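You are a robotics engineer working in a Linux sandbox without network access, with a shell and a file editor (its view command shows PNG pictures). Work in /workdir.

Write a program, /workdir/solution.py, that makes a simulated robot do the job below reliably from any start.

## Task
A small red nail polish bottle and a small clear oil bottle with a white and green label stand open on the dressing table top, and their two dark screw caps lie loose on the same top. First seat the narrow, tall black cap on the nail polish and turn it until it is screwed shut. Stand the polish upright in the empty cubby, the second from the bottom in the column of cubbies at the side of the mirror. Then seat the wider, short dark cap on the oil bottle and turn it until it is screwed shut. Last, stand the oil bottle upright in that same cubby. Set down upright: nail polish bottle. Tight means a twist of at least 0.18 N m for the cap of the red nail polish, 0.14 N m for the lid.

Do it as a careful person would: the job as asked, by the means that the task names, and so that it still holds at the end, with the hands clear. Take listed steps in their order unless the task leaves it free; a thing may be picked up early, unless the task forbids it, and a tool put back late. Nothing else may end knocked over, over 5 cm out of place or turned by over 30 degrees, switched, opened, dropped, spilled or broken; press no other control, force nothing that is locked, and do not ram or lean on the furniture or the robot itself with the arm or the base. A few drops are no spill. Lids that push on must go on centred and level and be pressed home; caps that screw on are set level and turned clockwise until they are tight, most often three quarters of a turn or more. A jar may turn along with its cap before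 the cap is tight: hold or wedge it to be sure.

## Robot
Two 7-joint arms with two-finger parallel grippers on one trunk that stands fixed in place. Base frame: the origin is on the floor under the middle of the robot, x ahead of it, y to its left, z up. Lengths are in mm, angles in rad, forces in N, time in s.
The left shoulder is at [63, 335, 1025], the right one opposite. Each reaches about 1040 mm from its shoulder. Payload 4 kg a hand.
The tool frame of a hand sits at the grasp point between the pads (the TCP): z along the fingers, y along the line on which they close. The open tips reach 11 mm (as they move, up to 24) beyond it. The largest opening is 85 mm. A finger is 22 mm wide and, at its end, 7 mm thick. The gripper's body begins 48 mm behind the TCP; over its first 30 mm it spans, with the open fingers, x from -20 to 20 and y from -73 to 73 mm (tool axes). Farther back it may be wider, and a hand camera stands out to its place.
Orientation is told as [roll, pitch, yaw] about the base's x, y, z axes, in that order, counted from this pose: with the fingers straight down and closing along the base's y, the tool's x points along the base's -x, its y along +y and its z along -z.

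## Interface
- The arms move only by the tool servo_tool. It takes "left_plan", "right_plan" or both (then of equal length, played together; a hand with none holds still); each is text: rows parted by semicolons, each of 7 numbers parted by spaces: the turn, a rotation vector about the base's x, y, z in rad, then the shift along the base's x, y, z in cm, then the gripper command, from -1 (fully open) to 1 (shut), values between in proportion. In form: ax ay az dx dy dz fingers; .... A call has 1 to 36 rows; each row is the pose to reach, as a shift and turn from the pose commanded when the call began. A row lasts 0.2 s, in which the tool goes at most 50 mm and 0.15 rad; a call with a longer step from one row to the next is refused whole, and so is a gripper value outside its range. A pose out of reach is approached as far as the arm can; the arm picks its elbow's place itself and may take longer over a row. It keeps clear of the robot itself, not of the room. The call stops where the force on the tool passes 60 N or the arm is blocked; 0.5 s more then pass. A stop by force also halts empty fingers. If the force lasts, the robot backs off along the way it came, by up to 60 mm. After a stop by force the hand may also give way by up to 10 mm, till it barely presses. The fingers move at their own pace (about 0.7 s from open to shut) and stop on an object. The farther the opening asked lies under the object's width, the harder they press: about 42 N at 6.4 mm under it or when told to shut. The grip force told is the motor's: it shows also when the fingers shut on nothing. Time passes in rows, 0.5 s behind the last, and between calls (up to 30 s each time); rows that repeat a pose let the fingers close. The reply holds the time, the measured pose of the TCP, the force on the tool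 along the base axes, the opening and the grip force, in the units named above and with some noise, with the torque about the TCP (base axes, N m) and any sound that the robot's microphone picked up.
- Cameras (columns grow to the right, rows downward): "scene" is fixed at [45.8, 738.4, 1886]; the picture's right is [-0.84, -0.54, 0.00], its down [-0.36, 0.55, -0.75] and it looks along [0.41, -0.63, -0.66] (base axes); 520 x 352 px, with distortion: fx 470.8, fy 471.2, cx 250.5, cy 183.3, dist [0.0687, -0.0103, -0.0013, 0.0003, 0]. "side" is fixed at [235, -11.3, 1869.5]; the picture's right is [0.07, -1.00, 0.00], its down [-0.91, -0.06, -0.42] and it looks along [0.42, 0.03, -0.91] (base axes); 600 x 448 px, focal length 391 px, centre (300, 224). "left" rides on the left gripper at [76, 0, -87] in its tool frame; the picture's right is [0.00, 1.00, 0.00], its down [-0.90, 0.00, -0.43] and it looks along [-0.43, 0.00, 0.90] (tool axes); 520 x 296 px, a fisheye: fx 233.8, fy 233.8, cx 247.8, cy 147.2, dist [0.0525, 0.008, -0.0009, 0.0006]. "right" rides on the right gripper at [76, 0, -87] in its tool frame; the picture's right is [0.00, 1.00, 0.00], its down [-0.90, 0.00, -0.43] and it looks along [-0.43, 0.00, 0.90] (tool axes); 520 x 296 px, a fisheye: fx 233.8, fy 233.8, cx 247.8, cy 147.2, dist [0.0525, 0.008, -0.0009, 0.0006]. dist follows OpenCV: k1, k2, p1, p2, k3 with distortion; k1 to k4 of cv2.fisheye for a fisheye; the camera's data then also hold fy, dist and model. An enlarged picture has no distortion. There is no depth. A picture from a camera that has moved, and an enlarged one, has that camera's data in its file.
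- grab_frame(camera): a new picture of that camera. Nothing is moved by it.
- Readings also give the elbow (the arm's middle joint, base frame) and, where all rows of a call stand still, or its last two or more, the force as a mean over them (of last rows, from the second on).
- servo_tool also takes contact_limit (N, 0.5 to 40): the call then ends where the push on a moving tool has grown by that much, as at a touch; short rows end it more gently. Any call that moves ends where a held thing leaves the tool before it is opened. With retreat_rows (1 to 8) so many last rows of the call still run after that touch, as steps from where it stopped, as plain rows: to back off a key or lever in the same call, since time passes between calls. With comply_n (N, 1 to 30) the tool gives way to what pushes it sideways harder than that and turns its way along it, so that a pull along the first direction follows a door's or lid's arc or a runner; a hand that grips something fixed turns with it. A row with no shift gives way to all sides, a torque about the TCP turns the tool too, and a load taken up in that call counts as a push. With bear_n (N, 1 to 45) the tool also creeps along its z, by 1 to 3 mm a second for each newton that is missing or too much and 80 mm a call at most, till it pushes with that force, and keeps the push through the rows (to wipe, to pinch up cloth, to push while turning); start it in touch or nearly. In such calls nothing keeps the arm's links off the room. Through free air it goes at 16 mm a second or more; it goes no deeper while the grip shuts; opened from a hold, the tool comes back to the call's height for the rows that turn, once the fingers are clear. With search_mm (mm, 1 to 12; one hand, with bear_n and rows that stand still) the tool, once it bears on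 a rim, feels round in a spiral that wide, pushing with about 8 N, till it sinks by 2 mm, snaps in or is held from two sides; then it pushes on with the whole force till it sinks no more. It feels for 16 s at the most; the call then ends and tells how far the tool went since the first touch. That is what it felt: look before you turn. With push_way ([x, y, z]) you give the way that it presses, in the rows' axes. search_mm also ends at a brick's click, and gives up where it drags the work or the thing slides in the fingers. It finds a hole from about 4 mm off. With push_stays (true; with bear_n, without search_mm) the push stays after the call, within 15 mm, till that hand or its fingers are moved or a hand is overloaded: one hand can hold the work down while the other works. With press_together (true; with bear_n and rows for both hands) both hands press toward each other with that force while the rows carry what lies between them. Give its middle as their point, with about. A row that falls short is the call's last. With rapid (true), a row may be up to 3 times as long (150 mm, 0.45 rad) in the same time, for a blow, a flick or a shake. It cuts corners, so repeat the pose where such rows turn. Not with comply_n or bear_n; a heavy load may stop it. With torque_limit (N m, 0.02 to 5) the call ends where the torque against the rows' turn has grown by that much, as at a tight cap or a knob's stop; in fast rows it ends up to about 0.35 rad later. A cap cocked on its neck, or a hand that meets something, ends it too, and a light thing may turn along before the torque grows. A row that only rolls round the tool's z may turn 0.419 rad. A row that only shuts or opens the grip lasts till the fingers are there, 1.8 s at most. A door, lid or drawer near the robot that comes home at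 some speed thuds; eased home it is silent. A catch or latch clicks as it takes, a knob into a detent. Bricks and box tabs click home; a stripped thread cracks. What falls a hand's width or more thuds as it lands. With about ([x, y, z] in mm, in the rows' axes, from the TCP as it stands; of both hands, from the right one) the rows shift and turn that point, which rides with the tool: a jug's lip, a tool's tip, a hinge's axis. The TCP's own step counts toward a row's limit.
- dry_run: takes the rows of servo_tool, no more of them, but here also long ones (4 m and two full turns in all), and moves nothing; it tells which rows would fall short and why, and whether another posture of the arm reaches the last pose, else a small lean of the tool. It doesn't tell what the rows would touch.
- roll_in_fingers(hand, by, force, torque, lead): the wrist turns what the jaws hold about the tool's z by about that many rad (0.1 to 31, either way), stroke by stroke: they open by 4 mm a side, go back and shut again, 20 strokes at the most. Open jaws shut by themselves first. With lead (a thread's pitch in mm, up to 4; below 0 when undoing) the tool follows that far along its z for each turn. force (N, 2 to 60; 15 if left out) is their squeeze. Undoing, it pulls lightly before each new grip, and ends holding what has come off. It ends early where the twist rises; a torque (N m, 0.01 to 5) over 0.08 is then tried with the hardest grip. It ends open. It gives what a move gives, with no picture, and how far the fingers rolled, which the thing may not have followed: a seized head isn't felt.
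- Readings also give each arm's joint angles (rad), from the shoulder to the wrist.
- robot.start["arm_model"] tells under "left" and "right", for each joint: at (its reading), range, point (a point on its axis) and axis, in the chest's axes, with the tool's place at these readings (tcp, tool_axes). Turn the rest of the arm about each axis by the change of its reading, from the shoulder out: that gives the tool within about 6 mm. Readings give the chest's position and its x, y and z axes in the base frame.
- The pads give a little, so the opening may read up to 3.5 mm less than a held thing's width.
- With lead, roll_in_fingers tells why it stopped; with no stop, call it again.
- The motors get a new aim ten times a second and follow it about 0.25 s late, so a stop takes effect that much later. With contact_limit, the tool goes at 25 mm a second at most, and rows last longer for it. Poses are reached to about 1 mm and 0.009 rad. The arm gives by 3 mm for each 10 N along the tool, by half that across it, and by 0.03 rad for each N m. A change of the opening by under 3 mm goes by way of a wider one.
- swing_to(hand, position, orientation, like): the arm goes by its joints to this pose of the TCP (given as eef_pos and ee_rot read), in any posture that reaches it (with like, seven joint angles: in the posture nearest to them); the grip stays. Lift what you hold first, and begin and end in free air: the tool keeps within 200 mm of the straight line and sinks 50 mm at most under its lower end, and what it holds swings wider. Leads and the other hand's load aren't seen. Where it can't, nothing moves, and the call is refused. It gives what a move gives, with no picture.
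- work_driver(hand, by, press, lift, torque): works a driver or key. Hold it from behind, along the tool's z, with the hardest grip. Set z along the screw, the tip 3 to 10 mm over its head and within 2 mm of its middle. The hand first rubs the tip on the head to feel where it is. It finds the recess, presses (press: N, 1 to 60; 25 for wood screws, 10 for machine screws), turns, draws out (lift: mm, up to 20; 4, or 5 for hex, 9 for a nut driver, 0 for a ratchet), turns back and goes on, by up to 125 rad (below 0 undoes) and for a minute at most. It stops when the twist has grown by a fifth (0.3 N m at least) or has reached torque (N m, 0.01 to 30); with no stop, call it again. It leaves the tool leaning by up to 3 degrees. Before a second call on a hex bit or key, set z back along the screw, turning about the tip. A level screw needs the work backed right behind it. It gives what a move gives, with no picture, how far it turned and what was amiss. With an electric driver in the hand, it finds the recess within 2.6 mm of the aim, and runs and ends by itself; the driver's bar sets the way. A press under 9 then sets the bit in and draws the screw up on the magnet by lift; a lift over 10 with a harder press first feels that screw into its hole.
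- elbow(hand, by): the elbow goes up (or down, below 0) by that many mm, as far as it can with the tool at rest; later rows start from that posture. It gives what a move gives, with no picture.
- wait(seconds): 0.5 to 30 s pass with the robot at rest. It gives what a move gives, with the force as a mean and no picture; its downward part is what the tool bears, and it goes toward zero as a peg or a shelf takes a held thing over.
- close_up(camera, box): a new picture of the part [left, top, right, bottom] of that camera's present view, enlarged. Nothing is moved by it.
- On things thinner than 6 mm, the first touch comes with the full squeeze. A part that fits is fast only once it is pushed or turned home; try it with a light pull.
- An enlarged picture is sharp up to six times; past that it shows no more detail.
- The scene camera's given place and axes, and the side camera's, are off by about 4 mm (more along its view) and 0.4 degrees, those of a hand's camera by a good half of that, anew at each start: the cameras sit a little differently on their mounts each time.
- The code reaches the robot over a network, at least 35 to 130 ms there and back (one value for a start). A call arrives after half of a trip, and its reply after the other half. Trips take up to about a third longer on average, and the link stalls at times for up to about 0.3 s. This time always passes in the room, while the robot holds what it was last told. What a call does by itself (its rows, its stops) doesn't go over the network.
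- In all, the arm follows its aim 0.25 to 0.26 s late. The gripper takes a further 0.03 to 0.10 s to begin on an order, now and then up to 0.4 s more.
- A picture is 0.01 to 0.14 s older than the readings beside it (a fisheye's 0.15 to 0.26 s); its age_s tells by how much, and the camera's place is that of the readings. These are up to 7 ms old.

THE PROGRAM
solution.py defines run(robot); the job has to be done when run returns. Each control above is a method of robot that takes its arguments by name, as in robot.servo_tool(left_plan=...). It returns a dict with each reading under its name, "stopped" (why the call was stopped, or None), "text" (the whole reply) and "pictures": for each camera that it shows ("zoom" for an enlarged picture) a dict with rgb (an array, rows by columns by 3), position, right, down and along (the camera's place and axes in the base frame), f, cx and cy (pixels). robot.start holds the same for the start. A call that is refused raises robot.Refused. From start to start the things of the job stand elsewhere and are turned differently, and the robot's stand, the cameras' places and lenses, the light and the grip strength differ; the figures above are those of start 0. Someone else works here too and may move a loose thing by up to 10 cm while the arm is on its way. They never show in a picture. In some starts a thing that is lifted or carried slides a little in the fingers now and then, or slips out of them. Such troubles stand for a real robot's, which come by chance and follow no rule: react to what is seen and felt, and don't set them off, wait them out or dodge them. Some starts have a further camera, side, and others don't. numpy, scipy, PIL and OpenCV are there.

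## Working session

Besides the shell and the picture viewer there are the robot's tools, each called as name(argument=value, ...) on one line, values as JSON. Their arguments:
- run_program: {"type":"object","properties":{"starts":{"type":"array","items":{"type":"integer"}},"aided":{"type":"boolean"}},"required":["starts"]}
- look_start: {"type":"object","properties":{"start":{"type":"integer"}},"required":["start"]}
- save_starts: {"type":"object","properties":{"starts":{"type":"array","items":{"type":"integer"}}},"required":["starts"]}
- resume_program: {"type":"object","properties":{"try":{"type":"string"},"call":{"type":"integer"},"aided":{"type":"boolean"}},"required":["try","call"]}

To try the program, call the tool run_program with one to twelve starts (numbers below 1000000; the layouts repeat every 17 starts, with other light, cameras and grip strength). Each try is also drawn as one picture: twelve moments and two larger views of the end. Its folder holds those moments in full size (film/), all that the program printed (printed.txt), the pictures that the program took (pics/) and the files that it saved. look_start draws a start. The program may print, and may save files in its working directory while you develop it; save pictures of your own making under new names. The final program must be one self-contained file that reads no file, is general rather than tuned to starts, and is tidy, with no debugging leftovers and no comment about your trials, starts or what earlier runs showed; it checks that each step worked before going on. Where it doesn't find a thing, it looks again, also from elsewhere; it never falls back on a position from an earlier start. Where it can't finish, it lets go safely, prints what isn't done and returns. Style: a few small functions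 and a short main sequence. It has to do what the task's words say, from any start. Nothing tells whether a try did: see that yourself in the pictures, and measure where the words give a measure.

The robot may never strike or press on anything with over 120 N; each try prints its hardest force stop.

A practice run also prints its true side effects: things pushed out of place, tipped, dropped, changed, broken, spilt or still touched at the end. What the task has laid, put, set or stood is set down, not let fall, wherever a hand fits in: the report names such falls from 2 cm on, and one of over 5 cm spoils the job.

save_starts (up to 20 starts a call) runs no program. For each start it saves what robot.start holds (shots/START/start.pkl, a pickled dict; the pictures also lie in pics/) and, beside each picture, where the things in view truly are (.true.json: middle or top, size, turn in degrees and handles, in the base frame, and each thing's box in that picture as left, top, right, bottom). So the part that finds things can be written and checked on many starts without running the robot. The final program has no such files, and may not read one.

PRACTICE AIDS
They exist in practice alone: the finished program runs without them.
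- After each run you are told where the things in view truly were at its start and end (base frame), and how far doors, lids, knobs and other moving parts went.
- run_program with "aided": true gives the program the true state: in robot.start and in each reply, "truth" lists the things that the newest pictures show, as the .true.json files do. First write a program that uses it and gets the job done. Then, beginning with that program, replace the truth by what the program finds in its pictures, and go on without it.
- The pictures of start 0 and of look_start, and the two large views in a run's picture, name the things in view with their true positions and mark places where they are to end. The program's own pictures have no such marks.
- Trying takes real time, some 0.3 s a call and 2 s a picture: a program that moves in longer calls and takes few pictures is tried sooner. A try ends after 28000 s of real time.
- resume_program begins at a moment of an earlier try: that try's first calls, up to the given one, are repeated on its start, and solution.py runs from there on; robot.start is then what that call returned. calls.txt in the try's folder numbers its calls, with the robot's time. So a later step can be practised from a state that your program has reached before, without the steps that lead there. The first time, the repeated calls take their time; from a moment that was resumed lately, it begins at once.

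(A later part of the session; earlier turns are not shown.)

```bash
cd /workdir && cat src/b_vision.py
```

```text
# ---------------------------------------------------------------- pictures

def unit(v):
    return v / np.linalg.norm(v, axis=-1, keepdims=True)


def turn_z(degrees):
    cos, sin = np.cos(np.radians(degrees)), np.sin(np.radians(degrees))
    return np.array([[cos, -sin, 0], [sin, cos, 0], [0, 0, 1]])


def seen_from(pic, origin, axes):
    """The picture with its camera's place and axes told in another frame."""
    return dict(pic, position=(pic["position"] - origin) @ axes,
                **{axis: pic[axis] @ axes for axis in ("right", "down", "along")})


def project(pic, points):
    """Pixels of points; those behind the camera land far outside the picture."""
    c = (points - pic["position"]) @ np.column_stack([pic["right"], pic["down"], pic["along"]])
    off, depth = np.hypot(c[..., 0], c[..., 1]) + 1e-9, np.maximum(c[..., 2], 1e-3)
    if pic.get("model") == "fisheye":
        radius, k = np.arctan2(off, depth), pic["dist"][:4]
    else:
        radius, k = off / depth, pic.get("dist", [0.0])[:2]
    radius = radius * np.polyval([*k[::-1], 1], np.minimum(radius, 1.6) ** 2)
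    return c[..., :2] * (radius / off)[..., None] * pic["f"] + [pic["cx"], pic["cy"]]


def sample(image, pixels):
    """The image at a grid of pixels, and which of them lie inside it."""
    u, v = np.clip(np.moveaxis(pixels, -1, 0), -9, 9999).astype(np.float32)
    inside = (u > 1) & (v > 1) & (u < image.shape[1] - 2) & (v < image.shape[0] - 2)
    return cv2.remap(image, u, v, cv2.INTER_LINEAR, borderMode=cv2.BORDER_REPLICATE), inside


def log_colour(rgb):
    return np.log(rgb.astype(np.float32) + 6)


def edge_field(image, blur, faint):
    """Per pixel (cos, sin) of twice the edge's angle, scaled toward 1 for edges over 'faint'."""
    image = np.atleast_3d(cv2.GaussianBlur(image, (0, 0), blur))
    gy, gx = np.gradient(image, axis=(0, 1))
    edges = np.dstack([(gx * gx - gy * gy).mean(2), 2 * (gx * gy).mean(2)])
    return edges / (np.linalg.norm(edges, axis=2, keepdims=True) + faint ** 2)


def agreement(edges, across):
    """1 where sampled edges are strong and lie square to the ways 'across', down to -1."""
    x, y = np.moveaxis(across, -1, 0)
    return edges[..., 0] * (x * x - y * y) + edges[..., 1] * 2 * x * y


def is_wood(colour):
    red, blue = colour[..., 0] - colour[..., 1], colour[..., 2] - colour[..., 1]
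    return (abs(red + 0.04) < 0.2) & (blue < -0.04) & (blue > -0.6)


# ---------------------------------------------------------------- finding the dresser

def rough_dresser_pose(pics, cell=5.0):
    """The pose (x, y, degrees) at which the top's outline and colour fit the pictures best."""
    y, x = np.mgrid[-1300:1300:cell, -300:1700:cell]
    plane = np.dstack([x, y, np.full_like(x, TOP)])
    features = np.zeros(x.shape + (3,), np.float32)
    for pic in pics:
        colour, inside = sample(log_colour(pic["rgb"]), project(pic, plane))
        features += np.dstack([edge_field(colour, 1.2, 0.03), is_wood(colour) - 0.5]) * inside[..., None]
    middle, half = np.array([(FRONT + HUTCH) / 2, (RIGHT + LEFT) / 2, 0]), 92
    y, x = np.mgrid[-half:half + 1, -half:half + 1] * cell
    found = []
    for degrees in range(-100, 101, 2):
        local = np.dstack([x, y, 0 * x]) @ turn_z(degrees) + middle
        top = (local[..., 0] > FRONT) & (local[..., 1] > RIGHT) & (local[..., 1] < LEFT)
        template = np.dstack([edge_field(top.astype(np.float32), 1.2, 0.15), top * 0.08])
        template *= (local[..., :1] < HUTCH)
        scores = cv2.matchTemplate(features, template.astype(np.float32), cv2.TM_CCORR)
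        _, score, _, (col, row) = cv2.minMaxLoc(scores)
        origin = plane[row + half, col + half] - turn_z(degrees) @ middle
        found.append((score, (origin[0], origin[1], degrees)))
    return np.array(max(found)[1])


def edge_agreement(pics, fields, edges, pose):
    """How well edges of the dresser at this pose lie on edges of the pictures, from 0 to 1."""
    ends = np.array(edges) @ turn_z(pose[2]).T + [pose[0], pose[1], 0]
    points = np.concatenate([np.linspace(a, b, int(np.linalg.norm(b - a) / 6)) for a, b in ends])
    ways = np.concatenate([[unit(b - a)] * int(np.linalg.norm(b - a) / 6) for a, b in ends])
    total = count = 0
    for pic, image in zip(pics, fields):
        pixels = project(pic, points)
        seen, inside = sample(image, pixels[None])
        total -= (agreement(seen, unit(project(pic, points + ways) - pixels + 1e-9)) * inside).sum()
        count += inside.sum()
    return total / (count + 100)


def fit_dresser(pics, pose, blurs=(2.0, 1.0)):
    """The pose near a rough one at which the dresser's edges fit best, and how well."""
    for blur in blurs:
        fields = [edge_field(log_colour(pic["rgb"]), blur, 0.08 / blur) for pic in pics]
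        simplex = pose + np.vstack([np.zeros(3), np.diag([2, 2, 0.3]) * blur])
        best = minimize(lambda p: -edge_agreement(pics, fields, TOP_EDGES + CUBBY_EDGES, p), pose,
                        method="Nelder-Mead", options=dict(initial_simplex=simplex, xatol=0.05))
        pose = best.x
    return -best.fun, pose
```

```bash
cd /workdir && cat src/b_vision2.py
```

```text
# ---------------------------------------------------------------- finding the things

def outline(thing, cosine):
    """Points and outward ways of a thing's outline and near rim, seen along its x at an angle to its axis."""
    cosine = np.copysign(max(abs(cosine), 0.3), cosine)
    lean = np.sqrt(1 - cosine ** 2) / cosine
    rings = thing.surface(0.7, 72)
    points, flat = rings.reshape(-1, 3), np.array([[1, 0], [0, 1], [lean, 0]])
    outside = (cdist(points @ flat, (rings[:, 0] * UP) @ flat) - rings[:, 0, 0]).min(1)
    points = np.vstack([points[np.argsort(-outside)[:(outside > -0.05).sum()]], rings[-1 if cosine > 0 else 0]])
    cells = np.round(points @ flat * [cosine, 1] / (thing.height + thing.width) * 30)
    points = points[np.unique(cells, axis=0, return_index=True)[1]]
    return points, unit(points[:, :2] @ flat.T)


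def match(pic, thing, feet, blur):
    """For each foot: how well the thing would fit the picture there, and how much of it is in view."""
    middles, axis = feet + thing.middle, thing.axis
    rays = middles - pic["position"]
    scale = pic["f"] / np.median(np.linalg.norm(rays, axis=1))
    points, ways = outline(thing, -np.median(unit(rays) @ axis))
    aside = unit(np.cross(axis, rays))
    frames = np.stack([np.cross(aside, axis), aside, axis + 0 * aside], 1)
    pixels = project(pic, middles[:, None] + points @ frames)
    outward = unit(project(pic, middles[:, None] + (points + ways) @ frames) - pixels + 1e-9)
    colour = log_colour(pic["rgb"])
    edges, inside = sample(edge_field(colour @ TINTS, blur * scale, 0.05 / (blur * scale)), pixels)
    tint, step = cv2.GaussianBlur(colour @ np.float32(thing.tint), (0, 0), scale), outward * 2.5 * scale
    contrast = np.clip(sample(tint, pixels - step)[0] - sample(tint, pixels + step)[0], -1, 1)
    body = project(pic, middles[:, None] + (thing.surface(7, 4)[1:-2] * [0.5, 0.5, 1]).reshape(-1, 3) @ frames)
    too_red = (sample(colour[..., 0] - colour[..., 1], body)[0] > thing.reddest).mean(1)
    fit = (0.8 * agreement(edges, outward) + 0.2 * contrast) * np.minimum(1.3 - too_red, 1)[:, None] ** 2
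    return np.array([(fit * inside).mean(1), inside.mean(1)])


def fit_thing(pic, thing, reach):
    """How well the thing fits the picture at best within 'reach' of where it was, and the thing there."""
    feet = thing.foot + level_grid((-reach, reach), (-reach, reach), 0, 0.4).reshape(-1, 3)
    axes = [turn_z(turn) @ thing.axis for turn in (range(-15, 16, 3) if thing.lies else [0])]
    fits = np.array([match(pic, thing.at(None, axis), feet, 0.6)[0] for axis in axes])
    return fits.max(), thing.at(feet[fits.max(0).argmax()], axes[fits.max(1).argmax()])


def looks_hollow(pic, cap):
    """Whether the upper end of a standing cap is as dark as a hole."""
    grey = log_colour(pic["rgb"]).mean(2)
    end = sample(grey, project(pic, cap.foot + level_grid((-5, 6), (-5, 6), cap.height, 1.0)))[0]
    return np.median(grey) - np.percentile(end, 20) > 1.5


def recognise(pic, thing, reach):
    """How well the thing fits at best in whichever way it rests, and the thing so; as it was, if in doubt."""
    def score(pair):
        fit, seen = pair
        may_be_flipped = seen.lost_at is not None and not seen.cap and not seen.lies
        wrong_end = may_be_flipped and seen.upright == looks_hollow(pic, seen)
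        return fit + 0.04 * (seen.axis @ thing.axis > 0.7 and seen.capped == thing.capped) - 0.12 * wrong_end

    feet = thing.foot + level_grid((-reach, reach), (-reach, reach), 0, 1.5).reshape(-1, 3)
    rough = [(match(pic, guise, feet, 1.0)[0], guise) for guise in thing.guises(15)]
    rough.sort(key=lambda pair: pair[1].lies - pair[0].max())
    return max((fit_thing(pic, guise.at(feet[fits.argmax()], guise.axis), 3) for fits, guise in rough[:7]), key=score)


def level_grid(xs, ys, z, step):
    x, y = np.meshgrid(np.arange(*xs, step), np.arange(*ys, step))
    return np.dstack([x, y, 0 * x + z])


def table_grid(step):
    return level_grid((FRONT + 8, HUTCH + 15), (RIGHT + 8, LEFT - 8), TOP, step)


def grid_fits(pics, thing, grid):
    """How well the thing fits all over a grid, in the pictures of one viewpoint."""
    sums = np.zeros((2,) + grid.shape[:2])
    for pic in pics:
        inside = sample(pic["rgb"], project(pic, grid))[1]
        if inside.any():
            sums[:, inside] += match(pic, thing, grid[inside], 1.4)
    fits = sums[0] / np.maximum(sums[1], 1)
    return 0.9 * cv2.dilate(fits, np.ones((3, 3))) + 0.1 * fits  # viewpoints may disagree by a cell


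def find_clutter(pics, things):
    """Points over the table that look like neither wood nor one of the things in any picture."""
    levels = np.array([table_grid(8.0) + UP * height for height in (10, 22, 34, 46)])
    cells, seen, bare = np.concatenate(levels), False, False
    for pic in pics:
        def onto_table(points, camera=pic["position"]):
            return camera + (points - camera) * (camera[2] - TOP) / (camera[2] - points[..., 2:])

        pixels, behind = project(pic, cells), onto_table(cells)
        tints, inside = sample(log_colour(cv2.blur(pic["rgb"], (3, 3))) @ TINTS, pixels)
        around = sample(log_colour(cv2.medianBlur(pic["rgb"], 91)) @ TINTS, pixels)[0]
        inside &= (behind[..., 0] > FRONT + 8) & (behind[..., 1] > RIGHT + 8) & (behind[..., 1] < LEFT - 8)
        wood = tints[inside & (behind[..., 0] < HUTCH - 50)]
        if len(wood) < 500:
            continue
        off = tints - np.median(wood, axis=0)
        own = onto_table(np.vstack([thing.foot + thing.points for thing in things if thing.foot is not None] + [-UP]))
        seen = seen | inside & (KDTree(own).query(behind)[0] > 11)
        bare = bare | inside & ((np.maximum(off, tints - around)[..., 0] < 0.5)
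                                & (abs(off[..., 1]) < 0.35) & (abs(off[..., 2]) < 0.45))
    return levels[np.logical_and.accumulate((seen & ~bare).reshape(levels.shape[:3]))]
```

```bash
cd /workdir && cat src/c_robot.py
```

```text
# ---------------------------------------------------------------- the robot

class Rig:
    """The robot and what it knows of the table, in the dresser's frame."""

    def __init__(self, robot, bottles):
        self.robot, self.reading, self.bottles = robot, dict(robot.start), bottles
        self.axes, self.origin = np.eye(3), np.zeros(3)
        self.arms = [Arm(self, "left"), Arm(self, "right")]
        self.clutter, self.overview = NOTHING, []
        self.random, self.failures = np.random.default_rng(0), 0

    @property
    def things(self):
        """The bottles, and the caps that are not on them."""
        return self.bottles + [bottle.cap for bottle in self.bottles if not bottle.capped]

    def whim(self):
        """A random addition to the cost of a choice, so that a step that fails is tried in other ways."""
        return self.random.uniform(0, self.failures)

    def call(self, control, **arguments):
        try:
            self.reading.update(getattr(self.robot, control)(**arguments))
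        except self.robot.Refused as why:
            raise Failed(f"{control} was refused: {why}") from why
        return self.reading

    def from_base(self, point):
        return (np.asarray(point) - self.origin) @ self.axes

    def reframe(self, pose, pics):
        """Move the frame to a pose (x, y, degrees) within it, and tell the things and pictures in it."""
        origin, axes = np.append(pose[:2], 0), turn_z(pose[2])
        self.origin, self.axes = self.origin + self.axes @ origin, self.axes @ axes
        for thing in self.things:
            if thing.foot is not None:
                thing.foot = (thing.foot - origin) @ axes
        for pic in pics:
            pic.update(seen_from(pic, origin, axes))

    def other(self, arm):
        return self.arms[arm is self.arms[0]]


class Arm:
    def __init__(self, rig, name):
        self.rig, self.name = rig, name
        side = 1 if name == "right" else -1
        self.signs = np.array([side, 1, -side, 1, -side, 1, -side])
        self.shoulder = np.add(rig.reading["chest position"], rig.reading["arm_model"][name]["point"][1])
        self.opening, self.grip, self.trail = 85.0, None, []
        self.camera = seen_from(rig.reading["pictures"][name], self.point, self.axes)

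    def read(self, what):
        return np.array(self.rig.reading[f"{self.name}_{what}"])

    @property
    def point(self):
        return self.rig.from_base(self.read("eef_pos"))

    @property
    def axes(self):
        return self.rig.axes.T @ Rot.from_euler("xyz", self.read("ee_rot")).as_matrix() @ FINGERS_DOWN

    def links(self, postures):
        """Shoulder, elbow, wrist, tool point and tool axes for rows of joint angles."""
        angles = np.atleast_2d(postures) * self.signs
        upper = Rot.from_matrix(self.rig.axes.T) * Rot.from_euler("ZYZ", angles[:, :3])
        fore = upper * Rot.from_euler("YZ", angles[:, 3:5])
        hand = fore * Rot.from_euler("YZ", angles[:, 5:] + [0, np.pi])
        shoulder = self.rig.from_base(self.shoulder) + 0 * angles[:, :3]
        elbow = shoulder + upper.apply(UP * UPPER_ARM)
        wrist = elbow + fore.apply(UP * FOREARM)
        return shoulder, elbow, wrist, wrist + hand.apply(UP * HAND), hand.as_matrix()

    def postures(self, points, axes, bend):
        """Joint angles, elbow up and wrist bent up (-1) or down (1), or None if out of reach."""
        axes = self.rig.axes @ axes
        wrist = points @ self.rig.axes.T + self.rig.origin - HAND * axes[:, :, 2] - self.shoulder
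        cosine = ((wrist ** 2).sum(1) - UPPER_ARM ** 2 - FOREARM ** 2) / (2 * UPPER_ARM * FOREARM)
        if abs(cosine).max() > 1:
            return None
        elbow, swivel = np.arccos(cosine), np.arctan2(wrist[:, 1], wrist[:, 0])
        lean = (np.arctan2(np.hypot(wrist[:, 0], wrist[:, 1]), wrist[:, 2])
                - np.arctan2(FOREARM * np.sin(elbow), UPPER_ARM + FOREARM * cosine))
        fore = Rot.from_euler("ZY", np.column_stack([swivel, lean + elbow]))
        hand = (fore.inv() * Rot.from_matrix(axes * [-1, -1, 1])).as_euler("ZYZ")
        if bend < 0:
            hand = hand * [1, -1, 1] - np.copysign(np.pi, hand) * [1, 0, 1]
        return np.column_stack([swivel, lean, 0 * lean, elbow, hand]) * self.signs

    def play(self, rows, **options):
        """Run rows of (turn, shift) from the present pose; True if the call was stopped."""
        to_base = self.rig.axes
        plan = ";".join(" ".join(f"{v:.4f}" for v in (*to_base @ turn, *to_base @ shift / 10,
                                                      1 - self.opening / 42.5)) for turn, shift in rows)
        return bool(self.rig.call("servo_tool", **{f"{self.name}_plan": plan}, **options)["stopped"])

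    def slide(self, shift, turn=np.zeros(3), step=25.0, **options):
        """Shift and turn the tool evenly; True if the call was stopped."""
        count = int(min(35, 1 + max(np.linalg.norm(shift) / step, np.linalg.norm(turn) / 0.12)))
        return self.play([(turn * t, shift * t) for t in np.arange(1, count + 1) / count], **options)

    def move(self, point, axes=None, **options):
        """Go straight to a pose, and make up for it if the hand ends beside it."""
        for tolerance in (2, 3, 5):
            turn = Rot.from_matrix((self.axes if axes is None else axes) @ self.axes.T).as_rotvec()
            if self.slide(point - self.point, turn, **options):
                raise Failed(f"the {self.name} hand was stopped: {self.rig.reading['stopped']}")
            if np.linalg.norm(self.point - point) < tolerance:
                return
            DEBUG.say('   off', self.name, self.point - point)
        raise Failed(f"the {self.name} hand did not get there")

    def rider(self, point):
        """A function that tells where a point is that moves with the hand from now on."""
        local = (point - self.point) @ self.axes
        return lambda: self.point + self.axes @ local

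    def fingers(self, opening):
        self.opening = opening
        self.play([(np.zeros(3), np.zeros(3))] * 2)

    def swing(self, posture):
        *_, point, axes = self.links(posture)
        angles = Rot.from_matrix(self.rig.axes @ axes[0] @ FINGERS_DOWN).as_euler("xyz")
        reply = self.rig.call("swing_to", hand=self.name, orientation=angles.tolist(), like=posture.tolist(),
                              position=(self.rig.axes @ point[0] + self.rig.origin).tolist())
        if reply["stopped"]:
            raise Failed(f"the {self.name} arm was stopped: {reply['stopped']}")

    def picture(self):
        pic = self.rig.call("grab_frame", camera=self.name)["pictures"][self.name]
        return seen_from(pic, self.rig.origin, self.rig.axes)

    def close_up(self, target, reach):
        """An enlarged picture of what lies within 'reach' of the target."""
        local = (target - self.point) @ self.axes
        rows, columns = self.camera["rgb"].shape[:2]
        half = np.clip(self.camera["f"] * np.arctan(reach / np.linalg.norm(local - self.camera["position"])),
                       30, rows / 2)
        middle = np.clip(project(self.camera, local), half, [columns - half, rows - half])
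        box = [int(v) for v in (*middle - half, *middle + half)]
        pic = self.rig.call("close_up", camera=self.name, box=box)["pictures"]["zoom"]
        return seen_from(pic, self.rig.origin, self.rig.axes)
```

```bash
cd /workdir && cat src/d_plan.py
```

```text
# ---------------------------------------------------------------- room to move

def finger_reach(opening):
    """How far the fingertips stand beyond the tool point."""
    return np.sqrt(57 ** 2 - (opening / 2 - 5) ** 2) - 33.5


def hand_boxes(opening):
    """Boxes round the fingers, the camera and the housings, in the tool's frame."""
    tip, inner = finger_reach(opening), opening / 2
    finger = [[(-11, inner, tip - 18), (11, inner + 9, tip)],
              [(-11, inner, tip - 40), (11, inner + 13, tip - 18)],
              [(-14, inner, tip - 55), (14, inner + 33, tip - 39)],
              [(-18, 0, -92), (18, 65 + opening / 8, tip - 68)]]
    return np.sort(finger + [np.multiply(box, [1, -1, 1]) for box in finger]
                   + [[(-54, -18, -124), (-31, 18, -86)], [(63, -14, -118), (89, 14, -86)],
                      [(89, -14, -118), (100, 14, -98)], [(37, -48, -170), (82, 48, -142)]], axis=1)


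@functools.cache
def hand_points(opening):
    return np.concatenate([list(itertools.product(*(np.linspace(a, b, 2 + int(abs(b - a) / 30))
                                                    for a, b in zip(*box)))) for box in hand_boxes(opening)])


def arm_balls(links):
    """Middles and radii of balls that fill the arm, in each of its postures."""
    shoulder, elbow, wrist, point, axes = links
    balls = np.concatenate([np.linspace(shoulder, elbow, 9), np.linspace(elbow, wrist, 7),
                            np.linspace(wrist, point - 135 * axes[:, :, 2], 7)])
    return balls.reshape(-1, 3), np.repeat([60, 55, 42], np.multiply([9, 7, 7], len(point)))


def box_gaps(points, boxes):
    """Distance of each point from the nearest box."""
    beyond = np.maximum(np.maximum(boxes[:, 0, :, None] - points.T, points.T - boxes[:, 1, :, None]), 0)
    return np.sqrt(np.square(beyond).sum(1).min(0))


def loose_points(rig, ignore):
    """Points all over the clutter and the things that have been seen, but for the one named."""
    return np.vstack([rig.clutter, -UP] + [thing.foot + thing.points for thing in rig.things
                                           if thing.name != ignore and thing.foot is not None])


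def obstacles(arm, other, ignore):
    """Balls, as middles and radii, for the trunk and the other arm in a posture, and for all on the table."""
    rig = arm.rig
    links = rig.other(arm).links(other)
    balls, radii = arm_balls(links)
    hand = links[3] + hand_points(30) @ links[4][0].T
    trunk = rig.from_base(np.linspace([0, 0, 700], [0, 0, 1800], 30))
    loose = loose_points(rig, ignore)
    return [(np.vstack([balls, trunk, hand]), np.concatenate([radii, [40] * len(trunk), [1] * len(hand)])),
            (loose, np.ones(len(loose)))]


def gaps(arm, postures, opening, other, ignore=None, load=NOTHING):
    """The least distance of the arm and its load from the furniture, the rest of the robot and loose things."""
    *_, point, axes = links = arm.links(postures)
    hand, load = (np.concatenate(point[:, None] + points @ axes.swapaxes(1, 2))
                  for points in (hand_points(round(opening)), load))
    balls, radii = arm_balls(links)
    balls, radii = np.vstack([balls, load]), np.append(radii, np.zeros(len(load)))
    yield min(box_gaps(hand, FURNITURE).min(), (box_gaps(balls, FURNITURE) - radii).min())
    for middles, sizes in obstacles(arm, other, ignore):
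        gap = ((cdist(balls, middles) - sizes).min(1) - radii).min()
        step, near = np.nonzero(cdist(point - 70 * axes[:, :, 2], middles) - sizes < 200)
        local = np.einsum("ni,nij->nj", middles[near] - point[step], axes[step])
        yield (box_gaps(local, hand_boxes(opening)) - sizes[near]).min(initial=gap)


def slack(arm, postures, opening, other, ignore=None, load=NOTHING, spare=0.0):
    """1 where the arm has ample room all along the postures, down to 0 where it has none."""
    distances = gaps(arm, postures, opening, other, ignore, load)
    if postures is None or next(distances) < 1.5 + spare:
        return 0.0
    return float(np.clip((min(distances) - spare - 1) / 10, 0, 1))


def ease(postures):
    """1 where the joints keep well off their stops and the wrist is well bent, down to 0."""
    margin = min((postures - JOINT_LOW).min(), (JOINT_HIGH - postures).min(), abs(postures[:, 5]).min() - 0.15)
    return min((margin - 0.07) / 0.1, 1.0)


def along(arm, poses, bend):
    """Postures along straight moves through the poses, or None if the joints can't follow."""
    points, axes = [], []
    for (p, a), (q, b) in zip(poses, poses[1:] or poses):
        turn = cv2.Rodrigues(b @ a.T)[0].ravel()
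        steps = np.linspace(0, 1, 2 + int(max(np.linalg.norm(q - p) / 16, np.linalg.norm(turn) / 0.2)))
        points += [p + (q - p) * step for step in steps]
        axes += [cv2.Rodrigues(turn * step)[0] @ a for step in steps]
    postures = arm.postures(np.array(points), np.array(axes), bend)
    if postures is None or ease(postures) <= 0 or abs(np.diff(postures, axis=0)).max() > 0.5:
        return None
    return postures


def best(options):
    """Of (slack, option) pairs, the first with ample room, else the one with the most."""
    winner = (0.0, None)
    for option in options:
        if option[0] > winner[0]:
            winner = option
        if winner[0] >= 1:
            break
    return winner


def routes(arm, goal):
    """Free ways by the joints to a posture: the straight one first, then ever wider detours."""
    start, other = arm.read("joint angles"), arm.rig.other(arm).read("joint angles")
    least = np.minimum(list(gaps(arm, np.array([start, goal]), arm.opening, other)), 17) - 1

    def free(a, b):
        postures = np.linspace(a, b, 3 + int(abs(b - a).max() / 0.07))[1:]
        return (arm.links(postures)[3][:, 2].min() > TOP + 70
                and all(gap > limit for gap, limit in zip(gaps(arm, postures, arm.opening, other), least)))

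    if free(start, goal):
        yield [start, goal]
    for spread in np.linspace(0.1, 0.8, 300):
        detour = (arm.rig.random.normal(size=(2, 7)) * [1, 0.7, 0, 1, 1, 1, 0.5] - [0, 1, 0, 0, 0, 0, 0]) * spread
        first, second = np.clip([start, goal] + detour, JOINT_LOW + 0.1, JOINT_HIGH - 0.1)
        if free(start, first) and free(second, goal) and free(first, second):
            yield [start, first, second, goal]


def travel(arm, goal):
    """Swing the empty hand to a posture, in hops short enough to keep to the checked way."""
    for attempt, hop in enumerate((0.9, 0.5, 1.2, 0.3) * 2):
        if all(abs(a - b).max() < limit for a, b, limit
               in zip(arm.links(goal), arm.links(arm.read("joint angles")), (1, 30, 15, 15, 0.05))):
            return
        route = next(itertools.islice(routes(arm, goal), attempt ** 2 // 2, None), None)
        if route is None:
            break
        with contextlib.suppress(Failed):
            for a, b in zip(route, route[1:]):
                for posture in np.linspace(a, b, 2 + int(abs(b - a)[:6].max() / hop))[1:]:
                    arm.swing(posture)
            return
    raise Failed(f"the {arm.name} arm found no free way")


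def viewpoint(arm, targets, earlier):
    """A posture from which the hand's camera sees the targets well, away from earlier places."""
    low, high = [-1.2, -0.5, 0, 0.5, -1.3, 0.3, -2.8], [1.2, 1, 0, 2.3, 1.3, 1.9, 2.8]
    postures = arm.rig.random.uniform(low, high, (20000, 7))
    *_, point, axes = arm.links(postures)
    camera = point + axes @ arm.camera["position"]
    u, v = np.moveaxis(project(arm.camera, (targets - point[:, None]) @ axes), -1, 0)
    rays = camera[:, None] - targets
    seen = (abs(u - arm.camera["cx"]) < 220) & (v > 15) & (v < FINGER_ROW) & (abs(unit(rays)[..., 2] - 0.73) < 0.23)
    cost = (np.linalg.norm(rays, axis=2).mean(1) / 200 - 8 * seen.mean(1)
            + 0.15 * np.linalg.norm(postures - arm.read("joint angles"), axis=1)
            + 2 * np.exp(-cdist(camera, earlier) / 200).sum(1) + 99 * (point[:, 2] < TOP + 180))
    other = arm.rig.other(arm).read("joint angles")
    for posture in postures[np.argsort(cost)[:300]]:
        if slack(arm, posture, arm.opening, other, spare=40):
            return posture
    raise Failed(f"no place for the {arm.name} hand to look from")


# ---------------------------------------------------------------- choosing grips

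def hand_axes(heading, dip):
    """Tool axes for fingers that point along a heading, 'dip' degrees down, the camera on top."""
    cos, sin = np.cos(np.radians(dip)), np.sin(np.radians(dip))
    return turn_z(heading) @ [[sin, 0, cos], [0, -1, 0], [cos, 0, -sin]]


def pad_height(dip):
    """How low the pads can hold a thing with the fingertips clear of the table."""
    return 4 + PAD_DEPTH * np.sin(np.radians(dip)) + 11 * abs(np.cos(np.radians(dip)))


def way_out(point, axes, thing):
    """Tool points from a grip backward: just clear of the thing, then in free air."""
    short = point - axes[:, 2] * (thing.width / 2 + 42)
    return short, short - 45 * axes[:, 2] * [1, 1, 0] + UP * (70 if point[2] < SHELF else 15)


@dataclass
class Grip:
    """A way to take a thing; with a dip over 90 the hand leans over a lying one, ready to stand it up."""
    arm: Arm
    thing: Thing
    heading: float
    dip: float
    bend: int
    roll: float = 0.0  # degrees that the hand leans round the thing's axis

    def __post_init__(self):
        self.aim()

    def aim(self):
        """Go by where the thing was last seen; a lying one is taken by its sides or by its ends."""
        thing, ahead = self.thing, 0
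        if thing.lies:
            self.heading += (np.degrees(np.arctan2(*thing.axis[1::-1])) - self.heading + 45) % 90 - 45
        self.axes = cv2.Rodrigues(thing.axis * np.radians(self.roll))[0] @ hand_axes(self.heading, self.dip)
        by_ends = abs(thing.axis @ self.axes[:, 1]) > 0.7
        self.span = thing.height if by_ends else thing.width
        if self.dip > 90 and not by_ends:
            ahead = max(thing.grip_height, pad_height(self.dip - 90)) - thing.height / 2
        height = max(0 if thing.lies else thing.grip_height, pad_height(self.dip)) + 0.38 * abs(self.roll)
        pads = turn_z(self.heading) @ [ahead, 0, height]
        self.foot, self.reach = thing.foot, pads - self.axes[:, 2] * (finger_reach(self.span) - PAD_DEPTH)

    @property
    def opening(self):
        return self.span + 16

    @property
    def point(self):
        return self.foot + self.reach

    @property
    def poses(self):
        """The tool's way in; from above, it first turns through a stroke."""
        short, free = way_out(self.point, self.axes, self.thing)
        turns = (STROKE / 2, -STROKE / 2) if self.dip == 90 else (0,)
        return [(free, turn_z(turn) @ self.axes) for turn in turns] + [(short, self.axes), (self.point, self.axes)]

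    def postures(self):
        return along(self.arm, self.poses, self.bend)

    @property
    def strain(self):
        """How far the joints are from the middle of their ranges."""
        return np.square(self.postures[-1] - [0, 0, 0, 1.4, 0, self.bend, 0]) @ [0, 0, 0, 2, 0.3, 1, 0.2]

    def slack(self, other=PARKED):
        if self.postures is None or not slack(self.arm, self.postures[:1], self.opening, other, spare=16):
            return 0.0
        return min(ease(self.postures), slack(self.arm, self.postures, self.opening, other, self.thing.name))

    def goes_on_as(self, other):
        """Whether the other grip is this one, with hand and thing moved together."""
        return ((self.arm, self.bend) == (other.arm, other.bend)
                and abs(self.thing.axis @ self.axes - other.thing.axis @ other.axes).max() < 0.05)


def grips(arms, thing, dips=None, other=PARKED, wanted=bool):
    """The possible grips as (slack, grip), those that suit the joints best first."""
    step, usual, rolls = (90, LYING_DIPS, (0, -ROLL, ROLL)) if thing.lies else (15, STANDING_DIPS, (0,))
    found = [Grip(arm, thing, heading, dip, bend, roll) for arm in arms for bend in (-1, 1)
             for dip in dips or usual for heading in range(-180, 180, step) for roll in rolls]
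    found = [grip for grip in found if grip.opening < 85 and wanted(grip) and grip.postures is not None]
    for grip in sorted(found, key=lambda grip: grip.strain + grip.arm.rig.whim()):
        if room := grip.slack(other):
            yield room, grip


def carry_way(grip, point, axes, other=PARKED):
    """(slack, poses) of the lowest good way to bring the gripped thing to just over a tool pose."""
    thing, start = grip.thing, grip.point
    load = (thing.points + grip.foot - start) @ grip.axes

    def option(lift):
        if point[2] > SHELF:
            over = point + UP * 30
            way = [(start + UP * lift, grip.axes), (over - 120 * unit(axes[:, 2] * [1, 1, 0]), axes), (over, axes)]
        else:
            height = max(start[2], point[2]) + lift
            way = [(np.append(start[:2], height), grip.axes), (np.append(point[:2], height), axes)]
        postures = along(grip.arm, [(start + UP * 5, grip.axes)] + way, grip.bend)
        return slack(grip.arm, postures, grip.span, other, thing.name, load), way

    return best(map(option, (30, 60, 105, 160)))


def plan_carry(rig, thing, targets, wanted=bool):
    """A grip, a way and a last grip that bring a thing to be as one of the targets; None if there are none."""
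    takes = list(grips(rig.arms, thing, wanted=wanted))

    def options():
        for target in targets if takes else []:
            puts = grips(rig.arms, target,
                         wanted=lambda put: not put.roll and any(take.goes_on_as(put) for _, take in takes))
            pairs = [(min(a, b), take, put) for b, put in puts for a, take in takes if take.goes_on_as(put)]
            pairs.sort(key=lambda pair: (-pair[0], abs(pair[1].heading - pair[2].heading) > 45,
                                         pair[1].strain + pair[2].strain + rig.whim()))
            for room, take, put in pairs[:12]:
                way_room, way = carry_way(take, put.point, put.axes)
                yield min(room, way_room), (take, way, put)

    return best(options())[1]


def free_places(rig, thing, room=48):
    """The thing upright at places on the table that are well clear of all else, the nearest first."""
    places = level_grid((FRONT + 50, HUTCH - 40), (RIGHT + 50, LEFT - 50), TOP, 35).reshape(-1, 3)
    places = places[cdist(places, loose_points(rig, thing.name)).min(1) > room]
    places = sorted(places, key=lambda place: np.linalg.norm(place - thing.foot) + 30 * rig.whim())
    return [thing.at(place) for place in places]


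def plan_standing_up(rig, thing):
    """A carry that stands a fallen thing up or, failing that, lays it so that the next one can."""
    def stand(pose, roll=0):
        return plan_carry(rig, pose, free_places(rig, pose)[:36:3],
                          lambda grip: grip.dip > 110 and abs(grip.roll) == roll)

    poses = [place.at(place.foot, turn_z(heading)[0])
             for place in free_places(rig, thing, 56)[::2] for heading in range(0, 360, 30)]
    if not thing.lies:
        return plan_carry(rig, thing, poses)
    return (stand(thing) or plan_carry(rig, thing, filter(stand, poses), lambda grip: not grip.roll)
            or stand(thing, ROLL) or plan_carry(rig, thing, filter(stand, poses), lambda grip: grip.roll))


def turning_grips(hold):
    """(slack, grip) for the other hand on the cap as it sits on the held bottle, a whole stroke long."""
    arm, bottle, holder = hold.arm.rig.other(hold.arm), hold.thing, hold.postures[-1]
    for offset in (0, 30, -30, 60, -60, 90, -90):
        grip = Grip(arm, bottle.cap.at(hold.foot + UP * bottle.seat), hold.heading + offset, 90, 1)
        (free, first), (_, last), *_ = grip.poses
        postures = along(arm, [(free, last), (free, first), (grip.point, first), (grip.point, last)], 1)
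        room = slack(arm, postures, bottle.cap.width + 10, holder, bottle.name)
        if room and grip.postures is not None and slack(arm, grip.postures[:1], grip.opening, holder, spare=16):
            yield min(2.5 * room, ease(postures)), grip  # the hands know each other's place well


def holds(rig, places):
    """(slack, hold, turn): grips for holding the bottle from the side at one of the places and turning its cap."""
    for place, dip in itertools.product(places, HOLD_DIPS):
        for room, hold in grips(rig.arms, place, [dip]):
            turn_room, turn = best(turning_grips(hold))
            if min(room, turn_room) > 0.1:
                yield min(room, turn_room), hold, turn


def plan_fetch(hold, turn, cap):
    """(slack, (grip, way)) for taking the cap from above and bringing it over the held bottle."""
    holder, mouth = hold.postures[-1], turn.point + UP * (hold.thing.height - hold.thing.seat)

    def option(room, take):
        way_room, way = carry_way(take, mouth, turn.poses[0][1], holder)
        return min(room, 2 * way_room), (take, way)

    takes = grips([turn.arm], cap, [90], holder, lambda grip: grip.bend == 1)
    return (1, None) if hold.thing.capped else best(itertools.starmap(option, itertools.islice(takes, 8)))


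def places_to_fetch_from(hold, turn):
    """Free places for the cap, out of the holding hand's way, that the turning hand reaches."""
    for place in free_places(hold.arm.rig, hold.thing.cap)[::2]:
        aside = cdist([place.foot], np.linspace(hold.foot, hold.foot - 250 * hold.axes[:, 2])).min()
        if aside > 90 and plan_fetch(hold, turn, place)[0] >= 1:
            yield place


def work_plans(rig, bottle):
    """(slack, (work, carry)): the grips for the work where all stands, or else a carry that makes it possible."""
    clear_of_edges = min(bottle.foot[0] - FRONT, bottle.foot[1] - RIGHT) > 20
    here = []
    for room, hold, turn in holds(rig, [bottle] * bool(clear_of_edges)):
        fetch_room, fetch = plan_fetch(hold, turn, bottle.cap)
        here.append((room, hold, turn))
        yield 2 * min(room, fetch_room), ((hold, turn, fetch), None)
    for room, hold, turn in [] if bottle.capped else sorted(here, key=lambda plan: -plan[0])[:3]:
        if carry := plan_carry(rig, bottle.cap, places_to_fetch_from(hold, turn)):
            yield 1.5 * room, (None, carry)
    places, enough = free_places(rig, bottle), 0.2
    for cap_stays, some in ((True, places[:40:2]), (False, places)):
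        for room, hold, turn in holds(rig, some):
            if cap_stays and room > enough:
                room = min(room, plan_fetch(hold, turn, bottle.cap)[0])
            if room > enough and (carry := plan_carry(rig, bottle, [hold.thing])):
                enough = room + 0.05
                yield room, (None, carry)
```

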